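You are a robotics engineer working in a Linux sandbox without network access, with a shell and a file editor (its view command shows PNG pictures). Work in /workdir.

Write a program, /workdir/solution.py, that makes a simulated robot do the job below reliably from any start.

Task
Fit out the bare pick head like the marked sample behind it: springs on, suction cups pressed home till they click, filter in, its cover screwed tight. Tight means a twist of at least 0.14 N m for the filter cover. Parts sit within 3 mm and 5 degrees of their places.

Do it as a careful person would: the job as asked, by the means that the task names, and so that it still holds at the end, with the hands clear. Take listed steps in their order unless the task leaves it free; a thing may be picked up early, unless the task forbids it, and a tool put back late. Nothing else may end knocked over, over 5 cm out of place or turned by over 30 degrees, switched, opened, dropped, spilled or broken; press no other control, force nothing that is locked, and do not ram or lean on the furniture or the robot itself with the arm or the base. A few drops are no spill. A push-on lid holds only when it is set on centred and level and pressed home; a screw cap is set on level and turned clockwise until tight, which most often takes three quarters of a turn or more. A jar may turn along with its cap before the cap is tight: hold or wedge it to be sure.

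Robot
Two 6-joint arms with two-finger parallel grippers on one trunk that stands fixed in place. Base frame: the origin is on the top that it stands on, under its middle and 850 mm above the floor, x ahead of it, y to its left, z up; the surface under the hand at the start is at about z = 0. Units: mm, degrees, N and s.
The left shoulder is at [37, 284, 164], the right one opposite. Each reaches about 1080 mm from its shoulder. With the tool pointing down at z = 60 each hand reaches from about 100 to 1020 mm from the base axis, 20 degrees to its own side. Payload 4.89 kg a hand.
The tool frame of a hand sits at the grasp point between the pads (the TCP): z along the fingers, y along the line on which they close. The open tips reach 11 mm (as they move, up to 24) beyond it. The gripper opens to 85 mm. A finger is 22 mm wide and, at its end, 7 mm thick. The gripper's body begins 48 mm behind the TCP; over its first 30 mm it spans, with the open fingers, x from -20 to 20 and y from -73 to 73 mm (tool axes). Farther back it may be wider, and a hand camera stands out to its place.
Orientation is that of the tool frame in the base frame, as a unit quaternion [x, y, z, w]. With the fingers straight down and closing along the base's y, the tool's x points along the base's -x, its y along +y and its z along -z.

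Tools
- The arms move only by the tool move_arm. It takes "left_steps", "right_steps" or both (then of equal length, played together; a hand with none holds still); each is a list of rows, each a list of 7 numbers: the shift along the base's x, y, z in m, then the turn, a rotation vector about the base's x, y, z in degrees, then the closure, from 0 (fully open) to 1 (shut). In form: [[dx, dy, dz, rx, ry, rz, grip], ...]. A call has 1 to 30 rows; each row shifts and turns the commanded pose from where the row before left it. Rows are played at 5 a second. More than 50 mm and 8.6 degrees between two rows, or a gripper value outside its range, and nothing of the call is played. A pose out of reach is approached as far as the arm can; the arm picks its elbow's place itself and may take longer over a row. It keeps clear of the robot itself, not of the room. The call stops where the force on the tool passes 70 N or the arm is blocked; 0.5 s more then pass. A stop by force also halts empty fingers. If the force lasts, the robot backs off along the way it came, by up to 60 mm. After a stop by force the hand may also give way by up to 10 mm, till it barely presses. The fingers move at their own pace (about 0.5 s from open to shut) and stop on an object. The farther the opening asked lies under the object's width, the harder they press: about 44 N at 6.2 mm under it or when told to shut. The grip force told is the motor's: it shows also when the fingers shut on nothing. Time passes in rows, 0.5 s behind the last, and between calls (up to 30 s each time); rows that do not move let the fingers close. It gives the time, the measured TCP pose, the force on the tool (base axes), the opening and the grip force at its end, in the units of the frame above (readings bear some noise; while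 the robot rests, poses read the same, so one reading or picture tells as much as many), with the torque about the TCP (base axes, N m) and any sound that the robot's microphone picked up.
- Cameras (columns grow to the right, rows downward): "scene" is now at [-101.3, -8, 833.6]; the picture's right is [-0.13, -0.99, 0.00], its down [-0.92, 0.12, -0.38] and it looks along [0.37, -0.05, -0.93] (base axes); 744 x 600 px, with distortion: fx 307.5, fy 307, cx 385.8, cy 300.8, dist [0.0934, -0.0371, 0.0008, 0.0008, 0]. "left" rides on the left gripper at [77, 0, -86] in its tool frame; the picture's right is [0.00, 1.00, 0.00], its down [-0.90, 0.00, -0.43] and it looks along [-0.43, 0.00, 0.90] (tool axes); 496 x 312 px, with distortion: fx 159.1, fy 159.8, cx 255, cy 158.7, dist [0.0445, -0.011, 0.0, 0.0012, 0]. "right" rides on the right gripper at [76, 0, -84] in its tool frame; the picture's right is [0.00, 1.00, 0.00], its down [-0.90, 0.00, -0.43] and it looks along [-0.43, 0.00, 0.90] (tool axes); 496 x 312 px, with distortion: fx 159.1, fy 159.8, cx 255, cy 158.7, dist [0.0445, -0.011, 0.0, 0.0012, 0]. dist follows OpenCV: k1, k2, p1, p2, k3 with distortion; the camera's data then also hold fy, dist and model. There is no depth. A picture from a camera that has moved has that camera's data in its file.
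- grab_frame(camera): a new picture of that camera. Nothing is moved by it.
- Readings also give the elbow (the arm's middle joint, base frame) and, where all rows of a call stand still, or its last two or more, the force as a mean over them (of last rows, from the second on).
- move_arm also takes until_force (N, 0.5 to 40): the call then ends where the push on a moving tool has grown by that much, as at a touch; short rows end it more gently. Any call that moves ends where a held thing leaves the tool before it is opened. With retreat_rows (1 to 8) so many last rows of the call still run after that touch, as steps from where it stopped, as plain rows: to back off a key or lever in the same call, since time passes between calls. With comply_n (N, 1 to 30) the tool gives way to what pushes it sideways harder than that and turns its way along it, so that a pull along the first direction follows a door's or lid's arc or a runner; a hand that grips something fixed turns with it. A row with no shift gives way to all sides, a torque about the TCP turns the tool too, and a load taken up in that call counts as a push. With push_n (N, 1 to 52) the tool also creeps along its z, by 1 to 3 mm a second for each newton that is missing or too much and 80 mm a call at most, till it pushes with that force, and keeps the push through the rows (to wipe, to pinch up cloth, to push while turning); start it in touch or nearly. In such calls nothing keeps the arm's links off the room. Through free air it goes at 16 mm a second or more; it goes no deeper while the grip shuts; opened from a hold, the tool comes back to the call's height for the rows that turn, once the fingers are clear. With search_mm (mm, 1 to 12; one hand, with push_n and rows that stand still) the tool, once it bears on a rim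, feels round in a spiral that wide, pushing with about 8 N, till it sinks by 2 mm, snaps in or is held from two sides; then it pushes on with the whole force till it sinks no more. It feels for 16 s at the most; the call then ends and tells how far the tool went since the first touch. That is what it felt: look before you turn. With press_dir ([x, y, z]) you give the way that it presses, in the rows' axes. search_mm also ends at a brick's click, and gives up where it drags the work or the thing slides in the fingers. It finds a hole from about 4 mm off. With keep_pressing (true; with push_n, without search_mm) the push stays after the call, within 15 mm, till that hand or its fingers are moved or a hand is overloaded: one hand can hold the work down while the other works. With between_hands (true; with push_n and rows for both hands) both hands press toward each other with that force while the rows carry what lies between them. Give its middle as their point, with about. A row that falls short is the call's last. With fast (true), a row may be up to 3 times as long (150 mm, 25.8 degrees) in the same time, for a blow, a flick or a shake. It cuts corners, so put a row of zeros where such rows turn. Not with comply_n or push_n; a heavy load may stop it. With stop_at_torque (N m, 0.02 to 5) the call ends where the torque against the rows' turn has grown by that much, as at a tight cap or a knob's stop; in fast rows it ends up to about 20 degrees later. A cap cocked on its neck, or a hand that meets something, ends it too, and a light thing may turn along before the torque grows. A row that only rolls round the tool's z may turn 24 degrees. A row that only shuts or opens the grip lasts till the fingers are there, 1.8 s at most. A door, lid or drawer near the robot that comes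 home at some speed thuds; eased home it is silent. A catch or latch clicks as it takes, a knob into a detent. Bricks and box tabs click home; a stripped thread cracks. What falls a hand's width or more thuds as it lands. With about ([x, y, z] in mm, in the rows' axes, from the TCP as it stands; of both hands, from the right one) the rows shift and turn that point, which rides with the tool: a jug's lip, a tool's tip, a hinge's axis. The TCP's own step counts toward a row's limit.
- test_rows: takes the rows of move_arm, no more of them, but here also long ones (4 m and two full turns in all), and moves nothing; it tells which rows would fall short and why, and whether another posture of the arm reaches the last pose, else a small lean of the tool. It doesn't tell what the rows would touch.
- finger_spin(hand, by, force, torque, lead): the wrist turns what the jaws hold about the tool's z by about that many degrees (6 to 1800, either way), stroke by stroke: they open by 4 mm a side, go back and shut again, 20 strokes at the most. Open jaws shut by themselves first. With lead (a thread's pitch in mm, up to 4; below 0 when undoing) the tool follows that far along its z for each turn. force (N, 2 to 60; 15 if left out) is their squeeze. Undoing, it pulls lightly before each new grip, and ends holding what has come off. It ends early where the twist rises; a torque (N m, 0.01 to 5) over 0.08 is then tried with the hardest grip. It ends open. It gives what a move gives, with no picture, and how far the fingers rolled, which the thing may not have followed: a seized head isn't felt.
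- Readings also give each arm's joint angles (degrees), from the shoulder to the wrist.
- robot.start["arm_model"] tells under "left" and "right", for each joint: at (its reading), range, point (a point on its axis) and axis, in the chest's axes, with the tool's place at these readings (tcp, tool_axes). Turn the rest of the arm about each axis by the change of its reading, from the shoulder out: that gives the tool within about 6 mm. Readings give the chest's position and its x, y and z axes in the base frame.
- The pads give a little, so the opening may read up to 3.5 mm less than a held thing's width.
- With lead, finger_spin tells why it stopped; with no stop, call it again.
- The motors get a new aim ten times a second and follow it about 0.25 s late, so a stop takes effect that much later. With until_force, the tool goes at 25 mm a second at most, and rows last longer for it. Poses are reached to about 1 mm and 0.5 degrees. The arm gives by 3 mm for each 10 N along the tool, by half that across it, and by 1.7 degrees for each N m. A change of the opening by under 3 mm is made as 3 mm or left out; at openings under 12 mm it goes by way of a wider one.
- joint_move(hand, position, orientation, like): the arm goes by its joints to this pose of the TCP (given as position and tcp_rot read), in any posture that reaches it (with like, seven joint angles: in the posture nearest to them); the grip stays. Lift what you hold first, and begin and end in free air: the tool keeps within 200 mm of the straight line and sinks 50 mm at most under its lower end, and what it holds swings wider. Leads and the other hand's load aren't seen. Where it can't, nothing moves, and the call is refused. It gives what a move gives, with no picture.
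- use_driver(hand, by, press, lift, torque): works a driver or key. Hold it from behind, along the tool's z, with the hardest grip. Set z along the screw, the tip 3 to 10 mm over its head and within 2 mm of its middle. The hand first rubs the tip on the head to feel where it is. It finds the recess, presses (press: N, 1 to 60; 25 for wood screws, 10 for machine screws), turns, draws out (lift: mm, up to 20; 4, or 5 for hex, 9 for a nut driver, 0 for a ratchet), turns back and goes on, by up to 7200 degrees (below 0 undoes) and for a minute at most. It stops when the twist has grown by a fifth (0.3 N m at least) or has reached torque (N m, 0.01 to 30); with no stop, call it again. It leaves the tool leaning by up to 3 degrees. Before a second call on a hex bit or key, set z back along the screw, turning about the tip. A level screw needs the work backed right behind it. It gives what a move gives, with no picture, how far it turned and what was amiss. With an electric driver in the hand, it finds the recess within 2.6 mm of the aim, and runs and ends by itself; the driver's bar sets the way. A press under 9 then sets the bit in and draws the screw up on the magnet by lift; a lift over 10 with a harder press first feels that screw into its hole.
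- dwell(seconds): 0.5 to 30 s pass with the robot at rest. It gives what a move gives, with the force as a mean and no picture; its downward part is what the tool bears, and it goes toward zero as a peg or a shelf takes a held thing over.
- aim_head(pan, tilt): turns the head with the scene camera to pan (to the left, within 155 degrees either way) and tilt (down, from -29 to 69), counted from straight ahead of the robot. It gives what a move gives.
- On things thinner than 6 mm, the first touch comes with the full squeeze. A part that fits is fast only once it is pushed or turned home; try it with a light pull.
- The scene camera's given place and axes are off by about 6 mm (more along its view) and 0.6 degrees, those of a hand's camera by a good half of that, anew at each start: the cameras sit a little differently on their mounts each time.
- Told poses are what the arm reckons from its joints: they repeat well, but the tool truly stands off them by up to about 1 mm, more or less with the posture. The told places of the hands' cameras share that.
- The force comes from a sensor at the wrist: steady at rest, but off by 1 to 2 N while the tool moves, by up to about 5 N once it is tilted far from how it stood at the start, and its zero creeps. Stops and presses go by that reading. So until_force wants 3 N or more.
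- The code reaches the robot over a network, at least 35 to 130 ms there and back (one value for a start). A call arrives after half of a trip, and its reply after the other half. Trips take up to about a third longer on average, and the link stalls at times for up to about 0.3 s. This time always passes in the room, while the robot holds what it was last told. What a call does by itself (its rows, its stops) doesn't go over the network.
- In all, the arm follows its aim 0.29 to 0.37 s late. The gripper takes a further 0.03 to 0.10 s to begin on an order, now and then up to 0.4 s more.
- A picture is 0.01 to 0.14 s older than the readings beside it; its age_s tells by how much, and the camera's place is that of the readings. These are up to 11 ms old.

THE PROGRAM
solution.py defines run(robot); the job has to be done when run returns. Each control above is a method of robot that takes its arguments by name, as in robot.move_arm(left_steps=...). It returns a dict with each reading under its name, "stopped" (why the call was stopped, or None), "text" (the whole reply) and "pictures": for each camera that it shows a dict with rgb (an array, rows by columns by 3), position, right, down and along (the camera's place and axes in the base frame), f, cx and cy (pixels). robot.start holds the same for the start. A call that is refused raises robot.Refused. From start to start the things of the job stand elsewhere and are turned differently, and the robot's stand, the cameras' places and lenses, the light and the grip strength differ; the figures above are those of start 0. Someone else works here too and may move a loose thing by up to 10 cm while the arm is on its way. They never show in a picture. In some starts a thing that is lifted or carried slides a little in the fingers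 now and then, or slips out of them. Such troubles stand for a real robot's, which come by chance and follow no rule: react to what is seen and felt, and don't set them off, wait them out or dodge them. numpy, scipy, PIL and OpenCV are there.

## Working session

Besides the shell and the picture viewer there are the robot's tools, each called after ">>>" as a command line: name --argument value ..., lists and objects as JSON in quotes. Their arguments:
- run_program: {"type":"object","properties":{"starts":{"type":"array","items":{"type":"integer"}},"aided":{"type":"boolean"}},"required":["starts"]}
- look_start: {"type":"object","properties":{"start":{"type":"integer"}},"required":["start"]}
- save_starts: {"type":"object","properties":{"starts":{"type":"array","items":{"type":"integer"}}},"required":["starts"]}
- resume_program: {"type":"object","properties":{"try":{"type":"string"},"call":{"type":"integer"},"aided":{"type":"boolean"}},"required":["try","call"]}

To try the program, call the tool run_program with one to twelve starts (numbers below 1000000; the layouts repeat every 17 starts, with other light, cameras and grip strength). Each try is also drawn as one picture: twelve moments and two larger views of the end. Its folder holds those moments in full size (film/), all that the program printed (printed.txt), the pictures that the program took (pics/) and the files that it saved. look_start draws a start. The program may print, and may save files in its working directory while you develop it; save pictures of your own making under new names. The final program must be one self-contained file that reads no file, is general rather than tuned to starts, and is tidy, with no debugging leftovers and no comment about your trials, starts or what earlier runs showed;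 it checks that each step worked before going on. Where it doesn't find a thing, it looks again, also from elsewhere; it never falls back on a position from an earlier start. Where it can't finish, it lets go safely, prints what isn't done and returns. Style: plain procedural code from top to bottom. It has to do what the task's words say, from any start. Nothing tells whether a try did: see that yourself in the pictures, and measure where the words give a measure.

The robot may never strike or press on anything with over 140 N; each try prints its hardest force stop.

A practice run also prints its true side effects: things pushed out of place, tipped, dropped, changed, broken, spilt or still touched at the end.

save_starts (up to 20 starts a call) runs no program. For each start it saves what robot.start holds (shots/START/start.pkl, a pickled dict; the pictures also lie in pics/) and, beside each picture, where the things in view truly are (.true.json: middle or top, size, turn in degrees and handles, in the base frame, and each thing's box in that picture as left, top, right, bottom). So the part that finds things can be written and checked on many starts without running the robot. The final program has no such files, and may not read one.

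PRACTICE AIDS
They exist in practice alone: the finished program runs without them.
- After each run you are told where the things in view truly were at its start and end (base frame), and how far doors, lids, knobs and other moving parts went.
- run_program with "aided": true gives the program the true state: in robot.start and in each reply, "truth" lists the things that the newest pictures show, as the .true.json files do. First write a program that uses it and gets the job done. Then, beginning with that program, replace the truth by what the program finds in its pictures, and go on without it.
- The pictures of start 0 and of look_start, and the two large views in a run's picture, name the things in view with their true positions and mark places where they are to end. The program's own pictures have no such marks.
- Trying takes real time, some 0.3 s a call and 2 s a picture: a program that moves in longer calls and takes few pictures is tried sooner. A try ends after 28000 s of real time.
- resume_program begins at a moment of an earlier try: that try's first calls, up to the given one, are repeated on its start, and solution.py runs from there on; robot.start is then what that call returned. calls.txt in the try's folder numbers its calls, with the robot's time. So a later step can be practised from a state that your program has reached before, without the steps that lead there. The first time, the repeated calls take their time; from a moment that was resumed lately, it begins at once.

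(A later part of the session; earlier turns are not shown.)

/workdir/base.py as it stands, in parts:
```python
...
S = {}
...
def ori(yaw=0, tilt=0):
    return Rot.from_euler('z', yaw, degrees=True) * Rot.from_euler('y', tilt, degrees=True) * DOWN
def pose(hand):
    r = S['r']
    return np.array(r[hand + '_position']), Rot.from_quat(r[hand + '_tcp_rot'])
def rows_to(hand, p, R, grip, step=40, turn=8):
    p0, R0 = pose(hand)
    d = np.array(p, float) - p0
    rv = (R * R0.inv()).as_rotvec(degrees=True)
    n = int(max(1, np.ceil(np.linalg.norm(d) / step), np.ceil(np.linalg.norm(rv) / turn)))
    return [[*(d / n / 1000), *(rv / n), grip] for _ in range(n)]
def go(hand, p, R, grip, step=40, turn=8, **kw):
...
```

```bash
cd /workdir; python3 - <<'EOF'
import pickle, numpy as np
from scipy.spatial.transform import Rotation as Rot
np.set_printoptions(suppress=True, linewidth=200)
L=pickle.load(open('runs/004_start4/log.pkl','rb'))
for p in L:
    h=p['hand']; r=p['r']; R=Rot.from_quat(r[h+'_tcp_rot'])
    C=np.array([p['right'],p['down'],p['along']]).T
    rel=Rot.from_matrix(R.inv().as_matrix()@C)
    if p is L[0]: rel0=rel
    print(h[0],p['tag'],np.round(R.inv().apply(p['position']-np.array(r[h+'_position'])),1), np.round((rel*rel0.inv()).as_rotvec(degrees=True),2), p['position'], p['age_s'])
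EOF
```

```text
r x [ 77.4   0.  -87.1] [0. 0. 0.] [196.2 -29.7 336.2] 0.037
r cal [ 77.6   0.3 -87.1] [ 0.09 -0.12 -0.03] [197.9  -0.3 237.6] 0.045
r cal [ 77.9   0.3 -87. ] [ 0.07 -0.17 -0.02] [197.4  -0.1 191.9] 0.049
r cal [ 77.7   0.5 -87. ] [ 0.17 -0.13 -0.02] [196.5 -49.2 191.7] 0.019
r cal [ 77.6   0.4 -86.7] [ 0.12 -0.12 -0.02] [197.1  50.6 192. ] 0.046
r cal [ 77.1   0.9 -86.7] [ 0.25 -0.07  0.02] [236.9 -66.1 192. ] 0.037
r cal [ 76.6   0.7 -86.6] [ 0.18  0.07 -0.03] [274.1 -76.7 191.7] 0.04
r cal [ 77.3   0.6 -87. ] [ 0.13 -0.02 -0.06] [207.1 -38.4 191.7] 0.031
r cal [ 77.6  -0.  -86.6] [ 0.02 -0.15 -0.01] [207.9  38.6 191.7] 0.019
r cal [ 77.4  -0.7 -87.1] [-0.06 -0.05 -0.11] [236.3  67.1 192.4] 0.022
r cal [ 77.1  -0.6 -86.8] [-0.12  0.06  0.05] [274.3  77.3 191.4] 0.025
r cal [ 77.1  -0.2 -87.2] [ 0.14 -0.1  -0.13] [167.9  -0.5 157. ] 0.034
r cal [ 78.    0.2 -86.4] [ 0.07 -0.1  -0.12] [231.2   0.6 237.5] 0.043
r grip [ 77.9   0.3 -86.9] [ 0.14 -0.14 -0.03] [ 102.  -150.2  286.8] 0.027
r grip [ 77.8   0.2 -86.9] [ 0.13 -0.13  0.05] [ 102.1 -151.   286.7] 0.031
r grip [ 77.8   0.2 -86.9] [ 0.13 -0.13  0.05] [ 102.1 -151.   286.7] 0.025
r grip [ 77.8   0.2 -86.9] [ 0.13 -0.13  0.05] [ 102.1 -151.   286.7] 0.019
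r grip [ 77.8   0.2 -86.9] [ 0.13 -0.13  0.05] [ 102.1 -151.   286.7] 0.016
r grip [ 77.8   0.2 -86.9] [ 0.13 -0.13  0.05] [ 102.1 -151.   286.7] 0.043
r grip [ 77.7   0.1 -86.9] [ 0.13 -0.13  0.05] [ 102.1 -151.1  286.7] 0.024
r grip [ 77.7   0.1 -86.9] [ 0.13 -0.13  0.05] [ 102.1 -151.1  286.7] 0.027
r grip [ 77.7   0.2 -86.9] [ 0.13 -0.13  0.05] [ 102.1 -151.   286.6] 0.031
l cal [ 77.1   0.2 -86. ] [ 0.06 -0.21 -0.06] [197.4   0.  236.4] 0.037
l cal [ 77.    0.1 -85.6] [ 0.08 -0.18 -0.09] [198.6   1.  190.7] 0.03
l cal [ 76.9   0.5 -86. ] [ 0.12 -0.08 -0.07] [197.9 -50.  191.1] 0.024
l cal [ 77.    0.3 -85.8] [ 0.07 -0.11 -0.07] [197.7  50.4 191.3] 0.018
l cal [ 76.6   0.4 -85.8] [ 0.25  0.01 -0.07] [237.  -66.4 190.2] 0.029
l cal [ 76.7  -0.1 -85.9] [ 0.26  0.1  -0.05] [274.9 -76.4 191.2] 0.048
l cal [ 76.6   0.1 -85.7] [ 0.14 -0.06  0.  ] [208.6 -37.9 190.9] 0.039
l cal [ 77.1   0.2 -85.7] [ 0.   -0.2  -0.05] [208.2  39.4 190.4] 0.041
l cal [ 76.9  -0.3 -86.2] [-0.04  0.01 -0.02] [236.5  66.7 190.6] 0.024
l cal [ 77.2  -0.3 -85.8] [-0.03  0.04 -0.07] [273.8  76.7 190.8] 0.017
l cal [ 77.1   0.1 -86.3] [ 0.09 -0.07 -0.03] [168.4  -0.1 155.8] 0.026
l cal [ 76.9  -0.1 -85.8] [-0.03 -0.05 -0.03] [231.7   0.6 236.8] 0.028
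l grip [ 77.1   0.4 -85.7] [ 0.09 -0.08 -0.01] [102.3 149.6 285.3] 0.015
l grip [ 77.1   0.5 -85.8] [ 0.14 -0.13 -0.02] [101.5 149.5 284.7] 0.019
l grip [ 77.3   0.4 -85.6] [ 0.11 -0.11 -0.02] [102.2 149.6 285.2] 0.023
l grip [ 77.    0.4 -85.7] [ 0.14 -0.12 -0.03] [101.6 149.4 284.6] 0.046
l grip [ 77.    0.5 -85.7] [ 0.14 -0.12 -0.03] [101.6 149.4 284.6] 0.04
l grip [ 77.    0.4 -85.7] [ 0.14 -0.12 -0.03] [101.6 149.4 284.6] 0.034
l grip [ 77.    0.4 -85.7] [ 0.14 -0.12 -0.03] [101.6 149.4 284.6] 0.027
l grip [ 77.    0.4 -85.7] [ 0.14 -0.12 -0.03] [101.6 149.4 284.6] 0.041
l grip [ 77.1   0.2 -85.8] [ 0.05 -0.12 -0.  ] [101.7 149.4 284.8] 0.034
```

```bash
cd /workdir; python3 - <<'EOF'
import pickle, numpy as np, cv2
np.set_printoptions(suppress=True, linewidth=200)
L=pickle.load(open('runs/004_start4/log.pkl','rb'))
def proj(p,P):
    C=np.array([p['right'],p['down'],p['along']]); q=(np.atleast_2d(P)-p['position'])@C.T
    K=np.array([[p['f'],0,p['cx']],[0,p['fy'],p['cy']],[0,0,1]])
    return cv2.projectPoints(q,np.zeros(3),np.zeros(3),K,p['dist'])[0].reshape(-1,2)
for h in ['left','right']:
  G=[p for p in L if p['hand']==h and p['tag']=='grip']
  P=np.array([275,0,28.])
  uv=proj(G[0],P)[0]; x,y=uv.astype(int)
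  for g in G:
    a=G[0]['rgb'][60:180,150:350].astype(np.float32).mean(2); b=g['rgb'][60:180,150:350].astype(np.float32).mean(2)
    W=np.eye(2,3,dtype=np.float32)
    cc,W=cv2.findTransformECC(a,b,W,cv2.MOTION_TRANSLATION,(3,100,1e-6),None,1)
    C=np.array([G[0]['right'],G[0]['down'],G[0]['along']]); d=C.T@np.array([0,(120-158.7)/159.8,1]); Q=G[0]['position']-d*G[0]['position'][2]/d[2]
    print(h, W[:,2].round(2), (proj(g,Q)-proj(G[0],Q)).round(2))
EOF
```

```text
left [ 0. -0.] [[0. 0.]]
left [-0.14 -0.85] [[-0.13 -0.96]]
left [-0.01 -0.05] [[ 0.06 -0.01]]
left [-0.07 -0.84] [[-0.08 -0.99]]
left [-0.06 -0.88] [[-0.08 -0.99]]
left [-0.24 -0.93] [[-0.08 -0.99]]
left [-0.22 -0.9 ] [[-0.08 -0.99]]
left [-0.11 -0.84] [[-0.08 -0.99]]
left [-0.09 -0.59] [[ 0.   -0.73]]
right [-0. -0.] [[0. 0.]]
right [-0.31  0.12] [[ 0.12 -0.02]]
right [-0.28  0.15] [[ 0.12 -0.02]]
right [-0.31  0.16] [[ 0.12 -0.02]]
right [-0.39  0.15] [[ 0.12 -0.01]]
right [-0.17  0.11] [[ 0.12 -0.01]]
right [-0.16  0.18] [[ 0.18 -0.01]]
right [-0.25  0.2 ] [[ 0.18 -0.  ]]
right [-0.27  0.25] [[0.12 0.01]]
```

```bash
cd /workdir; cat > vis0.py <<'EOF'
import numpy as np, cv2, pickle, json, glob
from scipy.spatial.transform import Rotation as Rot
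from scipy.optimize import least_squares
from scipy.ndimage import map_coordinates
np.set_printoptions(suppress=True, linewidth=200, precision=2)
def cam_of(p, c=np.zeros(6)):
    C = np.array([p['right'], p['down'], p['along']])
    return np.array(p['position']) + C.T @ c[:3], Rot.from_rotvec(c[3:], degrees=True).as_matrix().T @ C
def proj(p, P, c=np.zeros(6)):
    o, C = cam_of(p, c)
    q = (np.asarray(P, float) - o) @ C.T
    x, y = q[..., 0] / q[..., 2], q[..., 1] / q[..., 2]
    k1, k2, p1, p2, k3 = p['dist']; r2 = x * x + y * y
    s = 1 + r2 * (k1 + r2 * (k2 + r2 * k3))
    return np.stack([p['f'] * (x * s + 2 * p1 * x * y + p2 * (r2 + 2 * x * x)) + p['cx'], p['fy'] * (y * s + p1 * (r2 + 2 * y * y) + 2 * p2 * x * y) + p['cy']], -1)
def samp(F, uv):
    return map_coordinates(F, [uv[..., 1], uv[..., 0]], order=3, mode='nearest')
def find_edge(F, uv, n, reach):
    s = np.arange(-reach - 1, reach + 1.01, 0.25)
    prof = samp(F, uv[:, None] + s[None, :, None] * n[:, None])
    g = prof[:, :-4] - prof[:, 4:]; s = s[2:-2]
    k = np.clip(g.argmax(1), 1, g.shape[1] - 2); i = np.arange(len(k))
    a, b, c = g[i, k - 1], g[i, k], g[i, k + 1]
    off = s[k] + 0.25 * np.clip(0.5 * (a - c) / np.minimum(a - 2 * b + c, -1e-9), -1, 1)
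    return uv + off[:, None] * n, b
def load_run(run, ids):
    out = []
    for i in ids:
        f = glob.glob(f'{run}/pics/{i:03d}_*.png')[0]
        p = json.load(open(f[:-4] + '.json')); p['rgb'] = cv2.imread(f)[..., ::-1].copy(); out.append(p)
    return out
EOF
cat > fit1.py <<'EOF'
from vis0 import *
import sys
L=pickle.load(open('runs/004_start4/log.pkl','rb'))
gam=float(sys.argv[1])
def rect(x):
    hx,hy,yaw,z,l,w=x
    t=np.linspace(-.47,.47,30); s=np.linspace(-.35,.35,10)
    P=[];N=[]
    for sg in (-1,1):
        P+= [[sg*w/2,l*a,0] for a in t]; N+=[[sg,0,0]]*len(t)
        P+= [[w*a,sg*l/2,0] for a in s]; N+=[[0,sg,0]]*len(s)
    R=Rot.from_euler('z',yaw,degrees=True)
    return R.apply(P)+[hx,hy,z], R.apply(N)
res={}
for hand in ['right','left']:
    V=[p for p in L if p['hand']==hand and p['tag']=='cal']
    for p in V:
        f=(p['rgb']/255.)**gam; p['F']=f[...,0]-f[...,1]
    x=np.r_[275,0,0,28,200,44,np.zeros(6)]
    for reach in [6,4,2,1.5,1.5]:
        obs=[]
        for p in V:
            P,N=rect(x[:6]); uv=proj(p,P,x[6:]); T=np.cross(N,[0,0,1]); t=proj(p,P+T*.1,x[6:])-uv; n=np.c_[-t[:,1],t[:,0]]; n/=np.linalg.norm(n,axis=1)[:,None]
            n*=np.sign(((proj(p,P+N*.1,x[6:])-uv)*n).sum(1))[:,None]
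            e,g=find_edge(p['F'],uv,n,reach)
            ok=(g>0.03)&(uv[:,0]>8)&(uv[:,0]<488)&(uv[:,1]>8)&(uv[:,1]<180)
            obs.append((e,n,ok))
        def r(x,split=False):
            P,N=rect(x[:6]); o=[((proj(p,P,x[6:])-e)*n).sum(1)[ok] for p,(e,n,ok) in zip(V,obs)]
            return o if split else np.concatenate(o)
        s=least_squares(r,x,loss='cauchy',f_scale=0.3); x=s.x
    print(hand,x,'sd',np.sqrt(np.diag(np.linalg.inv(s.jac.T@s.jac)))*.25, [round(float(np.median(abs(o))),2) for o in r(x,True)])
    res[hand]=x
pickle.dump(res,open('cal4.pkl','wb'))
EOF
python3 fit1.py 2.2; python3 fit1.py 1
```

```text
right [275.29   0.56   0.07  28.86 197.99  42.03   0.09   2.18  -7.56   0.16  -0.17  -0.12] sd [0.04 0.05 0.05 0.23 0.32 0.08 0.19 0.31 0.24 0.07 0.06 0.04] [0.11, 0.18, 0.23, 0.19, 0.08, 0.32, 0.1, 0.09, 0.1, 0.27, 0.25, 0.11]
left [275.84   0.08  -0.02  27.79 198.46  42.36  -1.19   1.86  -5.53  -0.04   0.27  -0.11] sd [0.05 0.06 0.05 0.23 0.35 0.1  0.19 0.36 0.25 0.09 0.06 0.04] [0.21, 0.2, 0.21, 0.16, 0.13, 0.37, 0.12, 0.14, 0.14, 0.25, 0.24, 0.1]
right [275.02   0.5   -0.12  28.67 199.81  43.46   0.51   2.33  -7.8    0.24  -0.3    0.07] sd [0.04 0.05 0.05 0.19 0.24 0.07 0.15 0.31 0.18 0.07 0.04 0.04] [0.19, 0.2, 0.17, 0.22, 0.16, 0.17, 0.14, 0.14, 0.17, 0.17, 0.14, 0.09]
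left [275.63   0.03   0.01  27.71 200.2   43.85  -0.87   1.88  -5.84  -0.01   0.18  -0.12] sd [0.03 0.05 0.05 0.21 0.27 0.07 0.16 0.31 0.21 0.07 0.05 0.04] [0.2, 0.19, 0.19, 0.15, 0.2, 0.16, 0.12, 0.13, 0.19, 0.12, 0.22, 0.08]
```

```bash
cd /workdir; cat > fit2.py <<'EOF'
from vis0 import *
L=pickle.load(open('runs/004_start4/log.pkl','rb')); cal=pickle.load(open('cal4.pkl','rb'))
def rectify(z, s=7):
    acc=[]
    for p in L:
        if p['tag']!='cal': continue
        x=cal[p['hand']]
        Y,X=np.meshgrid(np.arange(-105*s,105*s)/s,np.arange(-20*s,20*s)/s)
        P=np.stack([X+x[0],Y+x[1],X*0+z-28+x[3]],-1); uv=proj(p,P,x[6:]).astype(np.float32)
        im=cv2.remap(p['rgb'],uv[...,0],uv[...,1],cv2.INTER_CUBIC).astype(float)
        im[(uv[...,1]>185)]=np.nan
        acc.append(im)
    im=np.nan_to_num(np.nanmedian(acc,0)).astype(np.uint8).copy()
    for y in range(-100,101,10): cv2.line(im,((y+105)*s,0),((y+105)*s,15),(0,255,0),1); cv2.putText(im,str(y),((y+105)*s-10,30),0,0.4,(0,255,0))
    cv2.putText(im,f'z={z}',(5,60),0,0.7,(255,255,255),2)
    return im[...,::-1]
cv2.imwrite('view/a.png',np.vstack([rectify(z) for z in [34,36,50,68]]))
EOF
python3 fit2.py 2>/dev/null
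```

```text
(no output)
```

View /workdir/view/a.png

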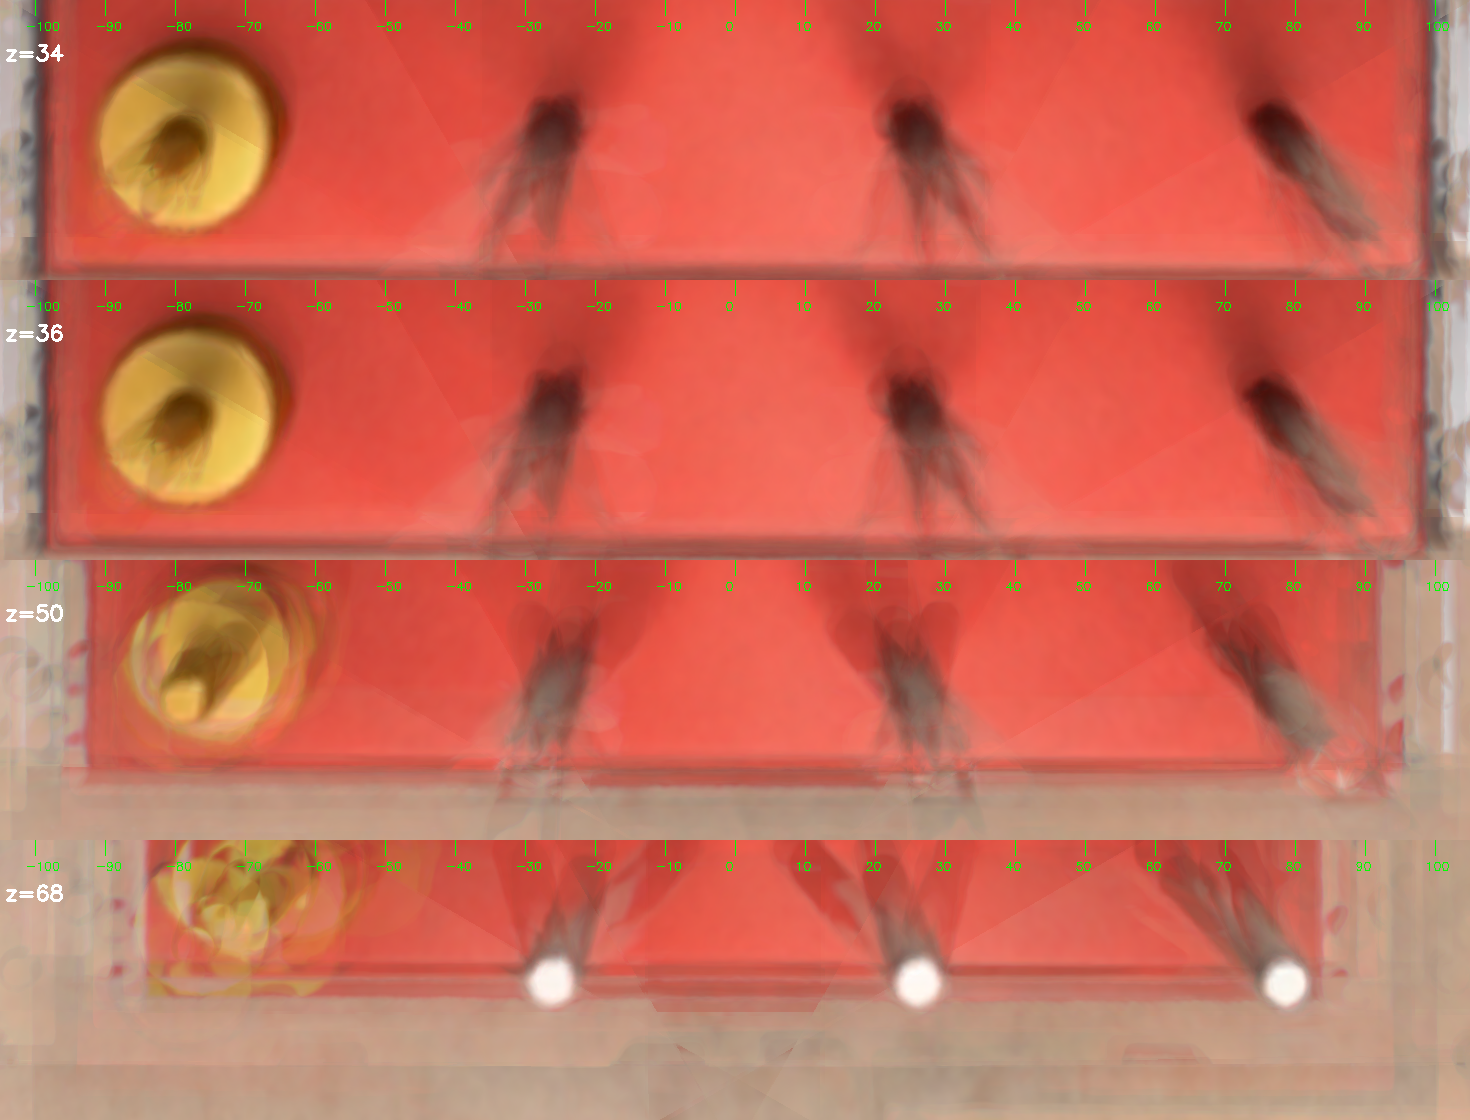

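```bash
cd /workdir; cat base.py > solution.py; cat >> solution.py <<'EOF'
def run(robot):
    S['robot'] = robot; S['r'] = robot.start
    h = 'right'
    go(h, [275, -100, 150], ori(), 0)
    def step(rows, **kw):
        p0, R0 = pose(h)
        S['r'] = r = robot.move_arm(right_steps=rows, **kw)
        p1, R1 = pose(h)
        return np.r_[p1 - p0 - np.sum(rows, 0)[:3] * 1000, (R1 * R0.inv()).as_rotvec(degrees=True) - np.sum(rows, 0)[3:6]]
    np.set_printoptions(suppress=True, precision=2, linewidth=200)
    Z = [0.] * 7
    for name, rows, kw in [('x2', [[.002, 0, 0, 0, 0, 0, 0]], {}), ('x-2 settle', [[-.002, 0, 0, 0, 0, 0, 0], Z, Z, Z], {}), ('z-3', [[0, 0, -.003, 0, 0, 0, 0]], {}), ('z+3 uf', [[0, 0, .001, 0, 0, 0, 0]] * 3, {'until_force': 5}),
                       ('zero', [Z], {}), ('x.3', [[.0003, 0, 0, 0, 0, 0, 0]], {}), ('y.6', [[0, .0006, 0, 0, 0, 0, 0]], {}), ('y20', [[0, .01, 0, 0, 0, 0, 0]] * 2, {}), ('y-20s', [[0, -.01, 0, 0, 0, 0, 0]] * 2 + [Z] * 3, {})]:
        E = np.array([step(rows, **kw) for i in range(10)])
        print(name, 'per-call sd', E.std(0), 'mean', E.mean(0)); print(np.cumsum(E, 0)[:, :3].T)
    for rows in [[[0, 0, -.05, 0, 0, 0, 0]], [[-.25, .1, -.1, 0, 0, 0, 0]], [[-.2, -.3, -.1, 0, 0, 0, 0]], [[0, .5, 0, 0, 0, 0, 0], [0, .1, 0, 0, 0, 0, 0]], [[0, 0, 0, 0, 0, 170, 0], [0, 0, 0, 0, 0, 100, 0]]]:
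        t = time.time(); r = robot.test_rows(right_steps=rows); print({k: v for k, v in r.items() if k not in ('truth',)}, time.time() - t)
EOF
```

```text
(no output)
```

>>> run_program --starts '[4]' --aided true

```text
start 4: the program ran to its end; ended at 108 s after 96 calls; force stops 0; side effects: none; picture: runs/005_start4/film.png
truly, at the start (base frame, mm): spindle spring middle [239.0, 260.0, 23.0], turned -114.0 degrees; spindle spring middle [217.0, 204.0, 23.0], turned -105.0 degrees; spindle spring middle [203.0, 177.0, 23.0], turned -114.0 degrees; filter cartridge middle [314.0, 189.0, 13.0], turned -94.0 degrees; suction cup middle [186.0, -106.0, 10.0], turned -123.0 degrees; suction cup middle [236.0, -235.0, 10.0], turned -96.0 degrees; suction cup middle [199.0, -247.0, 10.0], turned 103.0 degrees; filter cover middle [271.0, -189.0, 19.0], turned 171.0 degrees; main switch middle [528.0, -295.0, 66.0], turned to 90.0 degrees (shut 0.0, open 90.0); start button middle [462.0, -295.0, 62.0], slid to -0.0 (shut 0.0, open 4.0); copper contact middle [500.0, 354.0, 5.0], turned 81.0 degrees; copper contact middle [500.0, 388.0, 5.0], turned -95.0 degrees; copper contact middle [500.0, 421.0, 5.0], turned 81.0 degrees; speed dial middle [528.0, -375.0, 66.0], turned to 0.0 degrees (shut -60.0, open 60.0); copper contact middle [470.0, 354.0, 5.0], turned 97.0 degrees; copper contact middle [470.0, 389.0, 5.0], turned -81.0 degrees
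truly, at the end (base frame, mm): spindle spring middle [239.0, 260.0, 23.0], turned -114.0 degrees; spindle spring middle [217.0, 204.0, 23.0], turned -105.0 degrees; spindle spring middle [203.0, 177.0, 23.0], turned -114.0 degrees; filter cartridge middle [314.0, 189.0, 13.0], turned -94.0 degrees; suction cup middle [186.0, -106.0, 10.0], turned -123.0 degrees; suction cup middle [236.0, -235.0, 10.0], turned -96.0 degrees; suction cup middle [199.0, -247.0, 10.0], turned 103.0 degrees; filter cover middle [271.0, -189.0, 19.0], turned 171.0 degrees; bare pick head middle [275.0, 0.0, 37.0], turned -90.0 degrees; tarnished contact middle [430.0, -157.0, 5.0], turned -90.0 degrees; yellow rework tray middle [450.0, -140.0, 14.0], turned -90.0 degrees; tarnished contact middle [438.0, -189.0, 5.0], turned 86.0 degrees; tarnished contact middle [465.0, -91.0, 5.0], turned -95.0 degrees; tarnished contact middle [465.0, -125.0, 5.0], turned 80.0 degrees; copper contact middle [500.0, 354.0, 5.0], turned 81.0 degrees; copper contact middle [500.0, 388.0, 5.0], turned -95.0 degrees
truly, parts that move: main switch turns from 0 (shut) to 90 (open) degrees: 90 at the start, 90 to 90 on the way, 90 at the end; start button slides from 0 (shut) to 4 (open) mm: -0 at the start, -0 to -0 on the way, -0 at the end; speed dial turns from -60 (shut) to 60 (open) degrees: 0 at the start, 0 to 0 on the way, 0 at the end
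1 -0.3  0.3  0.   0.   0.  -0.4 -0.3]
 [-0.6 -0.2 -0.8 -0.4 -0.3  0.  -0.8 -0.6 -0.1 -0.6]
 [ 0.   0.7  0.7  0.6  0.4  0.6  0.6  0.5  0.6  0.6]]
y20 per-call sd [0.48 0.51 0.36 0.   0.05 0.  ] mean [-0.01  0.   -0.05  0.    0.    0.  ]
[[ 0.4  0.3  0.5  0.   0.5  0.1  0.9  0.3  0.5 -0.1]
 [ 0.7 -0.1  0.2 -0.2  0.7  0.4  0.   0.   0.3  0. ]
 [-0.1  0.1  0.  -0.4 -0.1 -0.3  0.5  0.2 -0.1 -0.5]]
y-20s per-call sd [0.31 0.34 0.13 0.   0.   0.  ] mean [0.08 0.07 0.07 0.   0.   0.  ]
[[0.5 0.6 0.1 0.2 0.4 1.  0.8 0.8 0.6 0.8]
 [0.1 0.2 0.4 0.2 0.7 0.6 0.9 0.9 0.2 0.7]
 [0.2 0.1 0.4 0.4 0.4 0.3 0.5 0.5 0.6 0.7]]
{'stopped': None, 'text': 'every row is in reach', 'every row is in reach': '', 'pictures': {}} 0.5871913433074951
{'stopped': None, 'text': "right hand would fall short: row 1 (row 1: the arm would meet the robot's body; short by 78.0 mm and 0.0 degrees; no clear posture reaches the last pose from here)", 'right hand would fall short': "row 1 (row 1: the arm would meet the robot's body; short by 78.0 mm and 0.0 degrees; no clear posture reaches the last pose from here)", 'pictures': {}} 0.19658589363098145
{'stopped': None, 'text': "right hand would fall short: row 1 (row 1: the arm would meet the robot's body; short by 194.0 mm and 0.0 degrees; no clear posture reaches the last pose from here)", 'right hand would fall short': "row 1 (row 1: the arm would meet the robot's body; short by 194.0 mm and 0.0 degrees; no clear posture reaches the last pose from here)", 'pictures': {}} 0.2393932342529297
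{'stopped': None, 'text': 'right hand would fall short: row 2 (row 2: joint 3 at its end (1 is at the shoulder); short by 57.0 mm and 0.0 degrees; no clear posture reaches the last pose from here; it does with the tool turned by [30.0, 0.0, 0.0] degrees about the base axes)', 'right hand would fall short': 'row 2 (row 2: joint 3 at its end (1 is at the shoulder); short by 57.0 mm and 0.0 degrees; no clear posture reaches the last pose from here; it does with the tool turned by [30.0, 0.0, 0.0] degrees about the base axes)', 'pictures': {}} 0.18795228004455566
{'stopped': None, 'text': 'right hand would fall short: row 2 (row 2: joint 6 at its end (1 is at the shoulder); short by 1.0 mm and 58.0 degrees; another posture of the arm reaches the last pose)', 'right hand would fall short': 'row 2 (row 2: joint 6 at its end (1 is at the shoulder); short by 1.0 mm and 58.0 degrees; another posture of the arm reaches the last pose)', 'pictures': {}} 0.2563018798828125
```

```bash
cd /workdir; head -37 runs/005_start4/printed.txt
```

```text
go right [ 275 -100  150] err [-0.6 -0.1  0. ] [-0.11 -0.11  0.  ] F [-0.5, 0.4, 0.0] w 85.2 None t 2.5
x2 per-call sd [0.22 0.39 0.09 0.03 0.   0.  ] mean [ 0.05  0.03 -0.05  0.01  0.    0.  ]
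[[ 0.1  0.3  0.6  0.2  0.3  0.2  0.   0.3  0.3  0.5]
 [ 0.1 -0.5 -0.4  0.  -0.3  0.1  0.4 -0.3  0.   0.3]
 [-0.1 -0.2 -0.2 -0.2 -0.1 -0.3 -0.3 -0.5 -0.5 -0.5]]
x-2 settle per-call sd [0.15 0.35 0.18 0.   0.   0.  ] mean [-0.03 -0.05  0.03  0.    0.    0.  ]
[[-0.1 -0.1 -0.2  0.   0.  -0.3 -0.3 -0.3 -0.5 -0.3]
 [-0.3 -0.4 -0.9 -0.5 -0.7 -0.2 -0.4 -0.9 -0.5 -0.5]
 [ 0.  -0.2  0.1  0.5  0.5  0.3  0.3  0.3  0.3  0.3]]
z-3 per-call sd [0.12 0.17 0.29 0.   0.07 0.  ] mean [ 0.    0.01 -0.    0.    0.    0.  ]
[[ 0.  -0.2 -0.2 -0.2  0.  -0.1 -0.1 -0.2 -0.2  0. ]
 [ 0.   0.1 -0.1  0.1  0.  -0.2  0.  -0.1 -0.2  0.1]
 [-0.3 -0.5 -0.1 -0.1  0.1 -0.2  0.3 -0.   0.2 -0. ]]
z+3 uf per-call sd [0.12 0.15 0.23 0.   0.   0.  ] mean [-0.02  0.   -0.05  0.    0.    0.  ]
[[-0.1  0.   0.   0.  -0.2  0.  -0.2 -0.1 -0.2 -0.2]
 [-0.2 -0.1 -0.2 -0.1  0.1  0.  -0.1  0.   0.2  0. ]
 [-0.1 -0.1  0.4  0.2  0.4  0.2  0.2  0.1 -0.2 -0.5]]
zero per-call sd [0. 0. 0. 0. 0. 0.] mean [0. 0. 0. 0. 0. 0.]
[[0. 0. 0. 0. 0. 0. 0. 0. 0. 0.]
 [0. 0. 0. 0. 0. 0. 0. 0. 0. 0.]
 [0. 0. 0. 0. 0. 0. 0. 0. 0. 0.]]
x.3 per-call sd [0.49 0.06 0.05 0.   0.   0.  ] mean [-0.    0.03  0.01  0.    0.    0.  ]
[[-0.3  0.4  0.1 -0.2  0.3  0.  -0.3 -0.6  0.4 -0. ]
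 [ 0.   0.1  0.1  0.1  0.3  0.3  0.3  0.3  0.3  0.3]
 [ 0.   0.1  0.1  0.1  0.2  0.2  0.2  0.2  0.1  0.1]]
y.6 per-call sd [0.26 0.48 0.24 0.   0.   0.  ] mean [-0.03 -0.06  0.06  0.    0.    0.  ]
[[ 0.  -0.2 -0.1 -0.3  0.3  0.   0.   0.  -0.4 -0.3]
 [-0.6 -0.2 -0.8 -0.4 -0.3  0.  -0.8 -0.6 -0.1 -0.6]
 [ 0.   0.7  0.7  0.6  0.4  0.6  0.6  0.5  0.6  0.6]]
y20 per-call sd [0.48 0.51 0.36 0.   0.05 0.  ] mean [-0.01  0.   -0.05  0.    0.    0.  ]
[[ 0.4  0.3  0.5  0.   0.5  0.1  0.9  0.3  0.5 -0.1]
 [ 0.7 -0.1  0.2 -0.2  0.7  0.4  0.   0.   0.3  0. ]
 [-0.1  0.1  0.  -0.4 -0.1 -0.3  0.5  0.2 -0.1 -0.5]]
y-20s per-call sd [0.31 0.34 0.13 0.   0.   0.  ] mean [0.08 0.07 0.07 0.   0.   0.  ]
[[0.5 0.6 0.1 0.2 0.4 1.  0.8 0.8 0.6 0.8]
 [0.1 0.2 0.4 0.2 0.7 0.6 0.9 0.9 0.2 0.7]
 [0.2 0.1 0.4 0.4 0.4 0.3 0.5 0.5 0.6 0.7]]
```

```bash
cd /workdir; cat base.py > solution.py; cat >> solution.py <<'EOF'
def run(robot):
    S['robot'] = robot; S['r'] = robot.start
    h = 'right'; log = []
    go(h, [275, 0, 150], ori(), 0)
    go(h, [275, 0, 100], ori(), 0)
    cmd = np.zeros(3)
    for d, g in [((0,0,0),0)] + [((.3, 0, 0),0)] * 8 + [((0, .3, 0),0)] * 8 + [((-2.4, 0, 0),0), ((0, -2.4, 0),0)] + [((0, 0, 20),0), ((0, 0, -20),0)] * 3 + [((0,20,0),0),((0,-20,0),0)]*3 + [((0,0,0),.05),((0,0,0),.1),((0,0,0),.0),((0,0,0),.1)]:
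        cmd += d
        S['r'] = robot.move_arm(right_steps=[[d[0] / 1000, d[1] / 1000, d[2] / 1000, 0, 0, 0, g]])
        p = dict(robot.grab_frame(camera=h)['pictures'][h]); p['cmd'] = cmd.copy(); p['tcp'] = S['r']['right_position']; p['q'] = S['r']['right_tcp_rot']; log.append(p)
    pickle.dump(log, open('log.pkl', 'wb'))
EOF
cat > fit3.py <<'EOF'
from vis0 import *
import sys
L=pickle.load(open(sys.argv[1]+'/log.pkl','rb')); c=pickle.load(open('cal4.pkl','rb'))['right'][6:]
p0=L[0]
Y,X=np.meshgrid(np.arange(-60,60,.5),np.arange(255,295,.5)); 
def rect(p,pos):
    q=dict(p0); q['position']=pos
    uv=proj(q,np.stack([X,Y,X*0+28],-1),c).astype(np.float32); return uv
t=np.linspace(-95,95,60)
P=np.r_[np.c_[t*0+253,t,t*0+28],np.c_[t*0+297,t,t*0+28],np.c_[275+t/6,t*0-100,t*0+28],np.c_[275+t/6,t*0+100,t*0+28]]
N=np.repeat([[-1,0,0],[1,0,0],[0,-1,0],[0,1,0]],60,0)
first=None
for p in L:
    q=dict(p0); q['position']=p0['position']+p['cmd']
    F=(p['rgb'][...,0].astype(float)-p['rgb'][...,1])/255
    d=np.zeros(2)
    for it in range(3):
        D=np.r_[d,0]
        uv=proj(q,P+D,c); T=np.cross(N,[0,0,1]); tt=proj(q,P+D+T*.1,c)-uv; n=np.c_[-tt[:,1],tt[:,0]]; n/=np.linalg.norm(n,axis=1)[:,None]
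        n*=np.sign(((proj(q,P+D+N*.1,c)-uv)*n).sum(1))[:,None]
        e,g=find_edge(F,uv,n,2)
        d=least_squares(lambda d:((proj(q,P+np.r_[d,0],c)-e)*n).sum(1),d,loss='cauchy',f_scale=.3).x
    if first is None: first=d
    # same by the told camera
    cen=np.array([275,0,28.]); a=proj(p,cen,c); 
    s=least_squares(lambda e:proj(q,cen+np.r_[e,0],c)-a,[0,0]).x
    print('cmd',p['cmd'],'seen-cmd',-(d-first),'toldcam-cmd',-s,'tcp-cmd',(np.array(p['tcp'])-L[0]['tcp']-p['cmd']), p['q'])
EOF
```

```text
(no output)
```

>>> run_program --starts '[4]'

```text
start 4: the program ran to its end; ended at 41 s after 72 calls; force stops 0; side effects: none; picture: runs/006_start4/film.png
truly, at the start (base frame, mm): spindle spring middle [239.0, 260.0, 23.0], turned -114.0 degrees; spindle spring middle [217.0, 204.0, 23.0], turned -105.0 degrees; spindle spring middle [203.0, 177.0, 23.0], turned -114.0 degrees; filter cartridge middle [314.0, 189.0, 13.0], turned -94.0 degrees; suction cup middle [186.0, -106.0, 10.0], turned -123.0 degrees; suction cup middle [236.0, -235.0, 10.0], turned -96.0 degrees; suction cup middle [199.0, -247.0, 10.0], turned 103.0 degrees; filter cover middle [271.0, -189.0, 19.0], turned 171.0 degrees; main switch middle [528.0, -295.0, 66.0], turned to 90.0 degrees (shut 0.0, open 90.0); start button middle [462.0, -295.0, 62.0], slid to -0.0 (shut 0.0, open 4.0); copper contact middle [500.0, 354.0, 5.0], turned 81.0 degrees; copper contact middle [500.0, 388.0, 5.0], turned -95.0 degrees; copper contact middle [500.0, 421.0, 5.0], turned 81.0 degrees; speed dial middle [528.0, -375.0, 66.0], turned to 0.0 degrees (shut -60.0, open 60.0); copper contact middle [470.0, 354.0, 5.0], turned 97.0 degrees; copper contact middle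 [470.0, 389.0, 5.0], turned -81.0 degrees
truly, at the end (base frame, mm): spindle spring middle [239.0, 260.0, 23.0], turned -114.0 degrees; spindle spring middle [217.0, 204.0, 23.0], turned -105.0 degrees; spindle spring middle [203.0, 177.0, 23.0], turned -114.0 degrees; filter cartridge middle [314.0, 189.0, 13.0], turned -94.0 degrees; suction cup middle [186.0, -106.0, 10.0], turned -123.0 degrees; suction cup middle [236.0, -235.0, 10.0], turned -96.0 degrees; suction cup middle [199.0, -247.0, 10.0], turned 103.0 degrees; filter cover middle [271.0, -189.0, 19.0], turned 171.0 degrees; bare pick head middle [275.0, 0.0, 37.0], turned -90.0 degrees; tarnished contact middle [465.0, -91.0, 5.0], turned -95.0 degrees; yellow rework tray middle [450.0, -140.0, 14.0], turned -90.0 degrees; peg board middle [221.0, 219.0, 9.0], turned -114.0 degrees; tarnished contact middle [465.0, -125.0, 5.0], turned 80.0 degrees; copper contact middle [500.0, 354.0, 5.0], turned 81.0 degrees; copper contact middle [500.0, 388.0, 5.0], turned -95.0 degrees; copper contact middle [500.0, 421.0, 5.0], turned 81.0 degrees
truly, parts that move: main switch turns from 0 (shut) to 90 (open) degrees: 90 at the start, 90 to 90 on the way, 90 at the end; start button slides from 0 (shut) to 4 (open) mm: -0 at the start, -0 to -0 on the way, -0 at the end; speed dial turns from -60 (shut) to 60 (open) degrees: 0 at the start, 0 to 0 on the way, 0 at the end
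go right [275   0 150] err [-0.6  0.6  0.2] [-0.11 -0.11  0.  ] F [-0.9, 0.2, -0.2] w 85.2 None t 2.8
go right [275   0 100] err [0.4 0.3 0.6] [ 0.   -0.11  0.  ] F [-0.1, 0.6, 0.2] w 85.2 None t 3.9
```

```bash
cd /workdir; python3 fit3.py runs/006_start4
```

```text
cmd [0. 0. 0.] seen-cmd [-0. -0.] toldcam-cmd [-0. -0.] tcp-cmd [0. 0. 0.] [0.0, 1.0, 0.0, 0.001]
cmd [0.3 0.  0. ] seen-cmd [-0.27 -0.27] toldcam-cmd [-0.3  -0.02] tcp-cmd [-0.3  0.   0. ] [0.0, 1.0, 0.0, 0.001]
cmd [0.6 0.  0. ] seen-cmd [0.52 0.07] toldcam-cmd [0.44 0.07] tcp-cmd [0.4 0.  0. ] [0.0, 1.0, 0.0, 0.001]
cmd [0.9 0.  0. ] seen-cmd [0.24 0.08] toldcam-cmd [0.18 0.08] tcp-cmd [0.1 0.  0. ] [0.0, 1.0, 0.0, 0.001]
cmd [1.2 0.  0. ] seen-cmd [-0.06 -0.11] toldcam-cmd [-0.12  0.08] tcp-cmd [-0.2  0.   0. ] [0.0, 1.0, 0.0, 0.001]
cmd [1.5 0.  0. ] seen-cmd [ 0.24 -0.5 ] toldcam-cmd [ 0.36 -0.41] tcp-cmd [ 0.6 -0.4  0.2] [0.0, 1.0, 0.001, 0.001]
cmd [1.8 0.  0. ] seen-cmd [-0.15 -0.83] toldcam-cmd [-0.07 -0.33] tcp-cmd [ 0.2 -0.3  0.2] [0.0, 1.0, 0.0, 0.001]
cmd [2.1 0.  0. ] seen-cmd [-0.27 -0.48] toldcam-cmd [-0.37 -0.33] tcp-cmd [-0.1 -0.3  0.2] [0.0, 1.0, 0.0, 0.001]
cmd [2.4 0.  0. ] seen-cmd [ 0.37 -0.86] toldcam-cmd [ 0.12 -0.44] tcp-cmd [ 0.5 -0.4  0. ] [0.0, 1.0, 0.0, 0.001]
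cmd [2.4 0.3 0. ] seen-cmd [ 0.36 -0.66] toldcam-cmd [ 0.16 -0.63] tcp-cmd [ 0.5 -0.7  0. ] [0.0, 1.0, 0.0, 0.001]
cmd [2.4 0.6 0. ] seen-cmd [ 0.32 -1.27] toldcam-cmd [ 0.16 -0.93] tcp-cmd [ 0.5 -1.   0. ] [0.0, 1.0, 0.0, 0.001]
cmd [2.4 0.9 0. ] seen-cmd [ 0.21 -0.16] toldcam-cmd [-0.07 -0.09] tcp-cmd [ 0.5 -0.1 -0.1] [0.0, 1.0, 0.0, 0.001]
cmd [2.4 1.2 0. ] seen-cmd [ 0.21 -0.42] toldcam-cmd [-0.05 -0.48] tcp-cmd [ 0.5 -0.4  0. ] [0.0, 1.0, 0.0, 0.001]
cmd [2.4 1.5 0. ] seen-cmd [ 0.21 -0.7 ] toldcam-cmd [-0.07 -0.78] tcp-cmd [ 0.5 -0.7  0. ] [0.0, 1.0, 0.0, 0.001]
cmd [2.4 1.8 0. ] seen-cmd [ 0.06 -0.06] toldcam-cmd [ 0.2  -0.14] tcp-cmd [ 0.2  0.2 -0.4] [0.0, 1.0, 0.0, 0.001]
cmd [2.4 2.1 0. ] seen-cmd [ 0.09 -0.8 ] toldcam-cmd [ 0.26 -0.43] tcp-cmd [ 0.2 -0.1 -0.4] [0.0, 1.0, 0.0, 0.001]
cmd [2.4 2.4 0. ] seen-cmd [ 0.1  -0.67] toldcam-cmd [ 0.24 -0.73] tcp-cmd [ 0.2 -0.4 -0.4] [0.0, 1.0, 0.0, 0.001]
cmd [0.  2.4 0. ] seen-cmd [0.14 0.14] toldcam-cmd [ 0.15 -0.24] tcp-cmd [ 0.5  0.1 -0.3] [0.0, 1.0, 0.0, 0.001]
cmd [0. 0. 0.] seen-cmd [ 0.11 -0.25] toldcam-cmd [ 0.39 -0.19] tcp-cmd [ 0.4 -0.1 -0.2] [0.0, 1.0, 0.001, 0.001]
cmd [ 0.  0. 20.] seen-cmd [-0.21 -0.73] toldcam-cmd [-0.11 -0.74] tcp-cmd [ 0.2 -0.5 -0.4] [0.0, 1.0, 0.001, 0.001]
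cmd [0. 0. 0.] seen-cmd [ 0.07 -0.92] toldcam-cmd [-0.07 -0.45] tcp-cmd [ 0.4 -0.6  0.1] [0.0, 1.0, 0.0, 0.001]
cmd [ 0.  0. 20.] seen-cmd [ 0.01 -0.7 ] toldcam-cmd [-0.13 -0.51] tcp-cmd [ 0.2 -0.5 -0.3] [0.0, 1.0, 0.001, 0.001]
cmd [0. 0. 0.] seen-cmd [ 0.16 -0.58] toldcam-cmd [ 0.17 -0.37] tcp-cmd [ 0.4 -0.4  0.2] [0.0, 1.0, 0.0, 0.001]
cmd [ 0.  0. 20.] seen-cmd [-0.17 -0.82] toldcam-cmd [-0.1  -0.69] tcp-cmd [ 0.1 -0.5 -0.2] [0.0, 1.0, 0.001, 0.001]
cmd [0. 0. 0.] seen-cmd [ 0.04 -0.48] toldcam-cmd [-0.2  -0.66] tcp-cmd [ 0.1 -0.5 -0.2] [0.0, 1.0, 0.0, 0.001]
cmd [ 0. 20.  0.] seen-cmd [-0.86 -0.3 ] toldcam-cmd [-0.76 -0.45] tcp-cmd [ 0.  -0.3 -0.6] [0.0, 1.0, -0.001, 0.0]
cmd [0. 0. 0.] seen-cmd [0.07 0.13] toldcam-cmd [-0.11  0.11] tcp-cmd [ 0.2  0.  -0.1] [0.0, 1.0, 0.002, 0.001]
cmd [ 0. 20.  0.] seen-cmd [-0.06 -0.89] toldcam-cmd [-0.5  -0.51] tcp-cmd [ 0.  -0.7 -0.4] [0.0, 1.0, -0.001, 0.001]
cmd [0. 0. 0.] seen-cmd [0.12 0.12] toldcam-cmd [ 0.01 -0.01] tcp-cmd [ 0.5  0.1 -0.5] [0.0, 1.0, 0.002, 0.001]
cmd [ 0. 20.  0.] seen-cmd [ 0.07 -0.39] toldcam-cmd [ 0.19 -0.78] tcp-cmd [ 0.6 -0.6 -0.6] [0.0, 1.0, -0.001, 0.001]
cmd [0. 0. 0.] seen-cmd [0.23 0.07] toldcam-cmd [0.26 0.08] tcp-cmd [ 0.7  0.  -0.1] [0.0, 1.0, 0.002, 0.001]
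cmd [0. 0. 0.] seen-cmd [0.14 0.12] toldcam-cmd [ 0.27 -0.03] tcp-cmd [ 0.7 -0.1 -0.1] [0.0, 1.0, 0.001, 0.001]
cmd [0. 0. 0.] seen-cmd [0.13 0.14] toldcam-cmd [ 0.26 -0.02] tcp-cmd [ 0.7 -0.1 -0.2] [0.0, 1.0, 0.001, 0.001]
cmd [0. 0. 0.] seen-cmd [0.13 0.12] toldcam-cmd [ 0.26 -0.03] tcp-cmd [ 0.7  0.  -0.2] [0.0, 1.0, 0.001, 0.001]
cmd [0. 0. 0.] seen-cmd [0.15 0.15] toldcam-cmd [ 0.27 -0.03] tcp-cmd [ 0.7  0.  -0.2] [0.0, 1.0, 0.001, 0.001]
```

```bash
cd /workdir; cat >> base.py <<'EOF'
np.set_printoptions(suppress=True, precision=2, linewidth=200)
LOG = []
def snap(hand, tag, **kw):
    g = S['robot'].grab_frame(camera=hand)
    p = dict(g['pictures'][hand]); p['hand'] = hand; p['tag'] = tag; p['r'] = {k: v for k, v in S['r'].items() if k not in ('pictures', 'text', 'arm_model', 'truth')}
    p['truth'] = g.get('truth'); p.update(kw)
    LOG.append(p); return p
STD = ('t', 'stopped', 'text', 'truth', 'pictures', 'chest position', 'chest axes', 'head pan, tilt')
def show(tag, hand):
    r = S['r']
    extra = [l for l in r['text'].split('\n') if not l.startswith(('t:', 'left_', 'right_', 'chest', 'head pan', 'left joints', 'right joints'))]
    print(tag, 'p', r[hand + '_position'], 'F', r[hand + '_contact_force'], 'M', r[hand + '_moment'], 'w', r[hand + '_grip_width'], r[hand + '_finger_force'], 't', r['t'], r['stopped'], extra)
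def step(hand, d, grip, n=1, rot=(0, 0, 0), tag=None, **kw):
    S['r'] = S['robot'].move_arm(**{hand + '_steps': [[float(v) for v in [*(np.array(d) / n / 1000), *(np.array(rot) / n), grip]]] * n}, **kw)
    if tag: show(tag, hand)
    return S['r']
def mv(hand, p, R, grip, step_=40):
    rows = rows_to(hand, p, R, grip, step_, 8)
    for i in range(0, len(rows), 30):
        S['r'] = r = S['robot'].move_arm(**{hand + '_steps': [[float(v) for v in w] for w in rows[i:i + 30]]})
        if r['stopped']: show('STOP', hand); break
def fine(hand, p, grip, tol=0.3):
    for i in range(6):
        e = np.array(p) - pose(hand)[0]
        if np.hypot(*e[:2]) < tol: break
        step(hand, e * 0.7, grip)
def G(w): return float(np.clip(1 - w / 85.2, 0, 1))
def things(name, r=None):
    return [t for t in (r or S['r'])['truth'] if t['name'] == name]
EOF
cat base.py > solution.py; cat >> solution.py <<'EOF'
def pick(h, xy, z, wopen, wshut, yaw=0):
    mv(h, [*xy, 130], ori(yaw), G(wopen)); mv(h, [*xy, z + 35], ori(yaw), G(wopen)); fine(h, [*xy, z + 35], G(wopen)); snap(h, 'hover')
    step(h, [0, 0, -35], G(wopen), 4, tag='down', until_force=5); snap(h, 'around')
    step(h, [0, 0, 0], G(wshut), tag='shut'); snap(h, 'shut')
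    step(h, [0, 0, 140 - z], G(wshut), 5, tag='up'); snap(h, 'held')
def run(robot):
    S['robot'] = robot; S['r'] = robot.start
    h = 'left'
    for w in [85, 55, 35, 18, 13, 0]:
        mv(h, [350, 280, 100], ori(), G(w)); mv(h, [350, 280, 32], ori(), G(w)); step(h, [0, 0, -25], G(w), 25, tag=f'touch {w}', until_force=4)
    mv(h, [350, 280, 130], ori(), G(35))
    for xy, y, yaw in [((203, 177), 78, 60), ((217, 204), 26, 60), ((239, 260), -26, 60)]:
        pick(h, xy, 48, 30, 10, yaw)
        T = [275.6, y]
        mv(h, [*T, 140], ori(0), G(10)); mv(h, [*T, 114], ori(0), G(10)); fine(h, [*T, 114], G(10)); snap(h, 'over')
        step(h, [0, 0, -50], G(10), 25, tag='insert', until_force=4); snap(h, 'in')
        step(h, [0, 0, 0], G(30), tag='open'); step(h, [0, 0, 70], G(30), 3); p = snap(h, 'done')
        print(things('spindle spring', p))
    pick(h, (314, 189), 34, 35, 14)
    T = [275.6, -78]
    mv(h, [*T, 140], ori(0), G(14)); mv(h, [*T, 88], ori(0), G(14)); fine(h, [*T, 88], G(14)); snap(h, 'over')
    step(h, [0, 0, -25], G(14), 25, tag='insert', until_force=4); snap(h, 'in')
    step(h, [0, 0, 0], G(35), tag='open'); step(h, [0, 0, 70], G(35), 3); p = snap(h, 'done')
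    print(things('filter cartridge', p))
    mv(h, [400, 350, 250], ori(0), 0)
    h = 'right'
    for xy, y, yaw in [((186, -106), 78, 0), ((236, -235), 26, 0), ((199, -247), -26, 0)]:
        pick(h, xy, 29, 35, 10, yaw)
        T = [275.0, y + .5]
        mv(h, [*T, 140], ori(0), G(10)); mv(h, [*T, 101], ori(0), G(10)); fine(h, [*T, 101], G(10)); snap(h, 'over')
        step(h, [0, 0, -20], G(10), 20, tag='insert', until_force=3); snap(h, 'in')
        for i in range(14):
            r = step(h, [0, 0, -1.5], G(10), 1, tag='press')
            if r[h + '_contact_force'][2] > 30: break
        snap(h, 'pressed')
        step(h, [0, 0, 3], G(10)); step(h, [0, 0, 0], G(35), tag='open'); step(h, [0, 0, 70], G(35), 3); p = snap(h, 'done')
        print(things('suction cup', p))
    pick(h, (271, -189), 40, 55, 24)
    T = [275.0, -77.5]
    mv(h, [*T, 140], ori(0), G(24)); mv(h, [*T, 106], ori(0), G(24)); fine(h, [*T, 106], G(24)); snap(h, 'over')
    step(h, [0, 0, -45], G(24), 30, tag='insert', until_force=4); p = snap(h, 'in'); print(things('filter cover', p))
    pickle.dump(LOG, open('log.pkl', 'wb'))
EOF
cat > out.sh <<'EOF'
#!/bin/bash
# last run's printout
d=$(ls -d runs/*/ | tail -1); echo $d; cat $d/printed.txt | cut -c1-${1:-260}
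EOF
chmod +x out.sh
```

```text
(no output)
```

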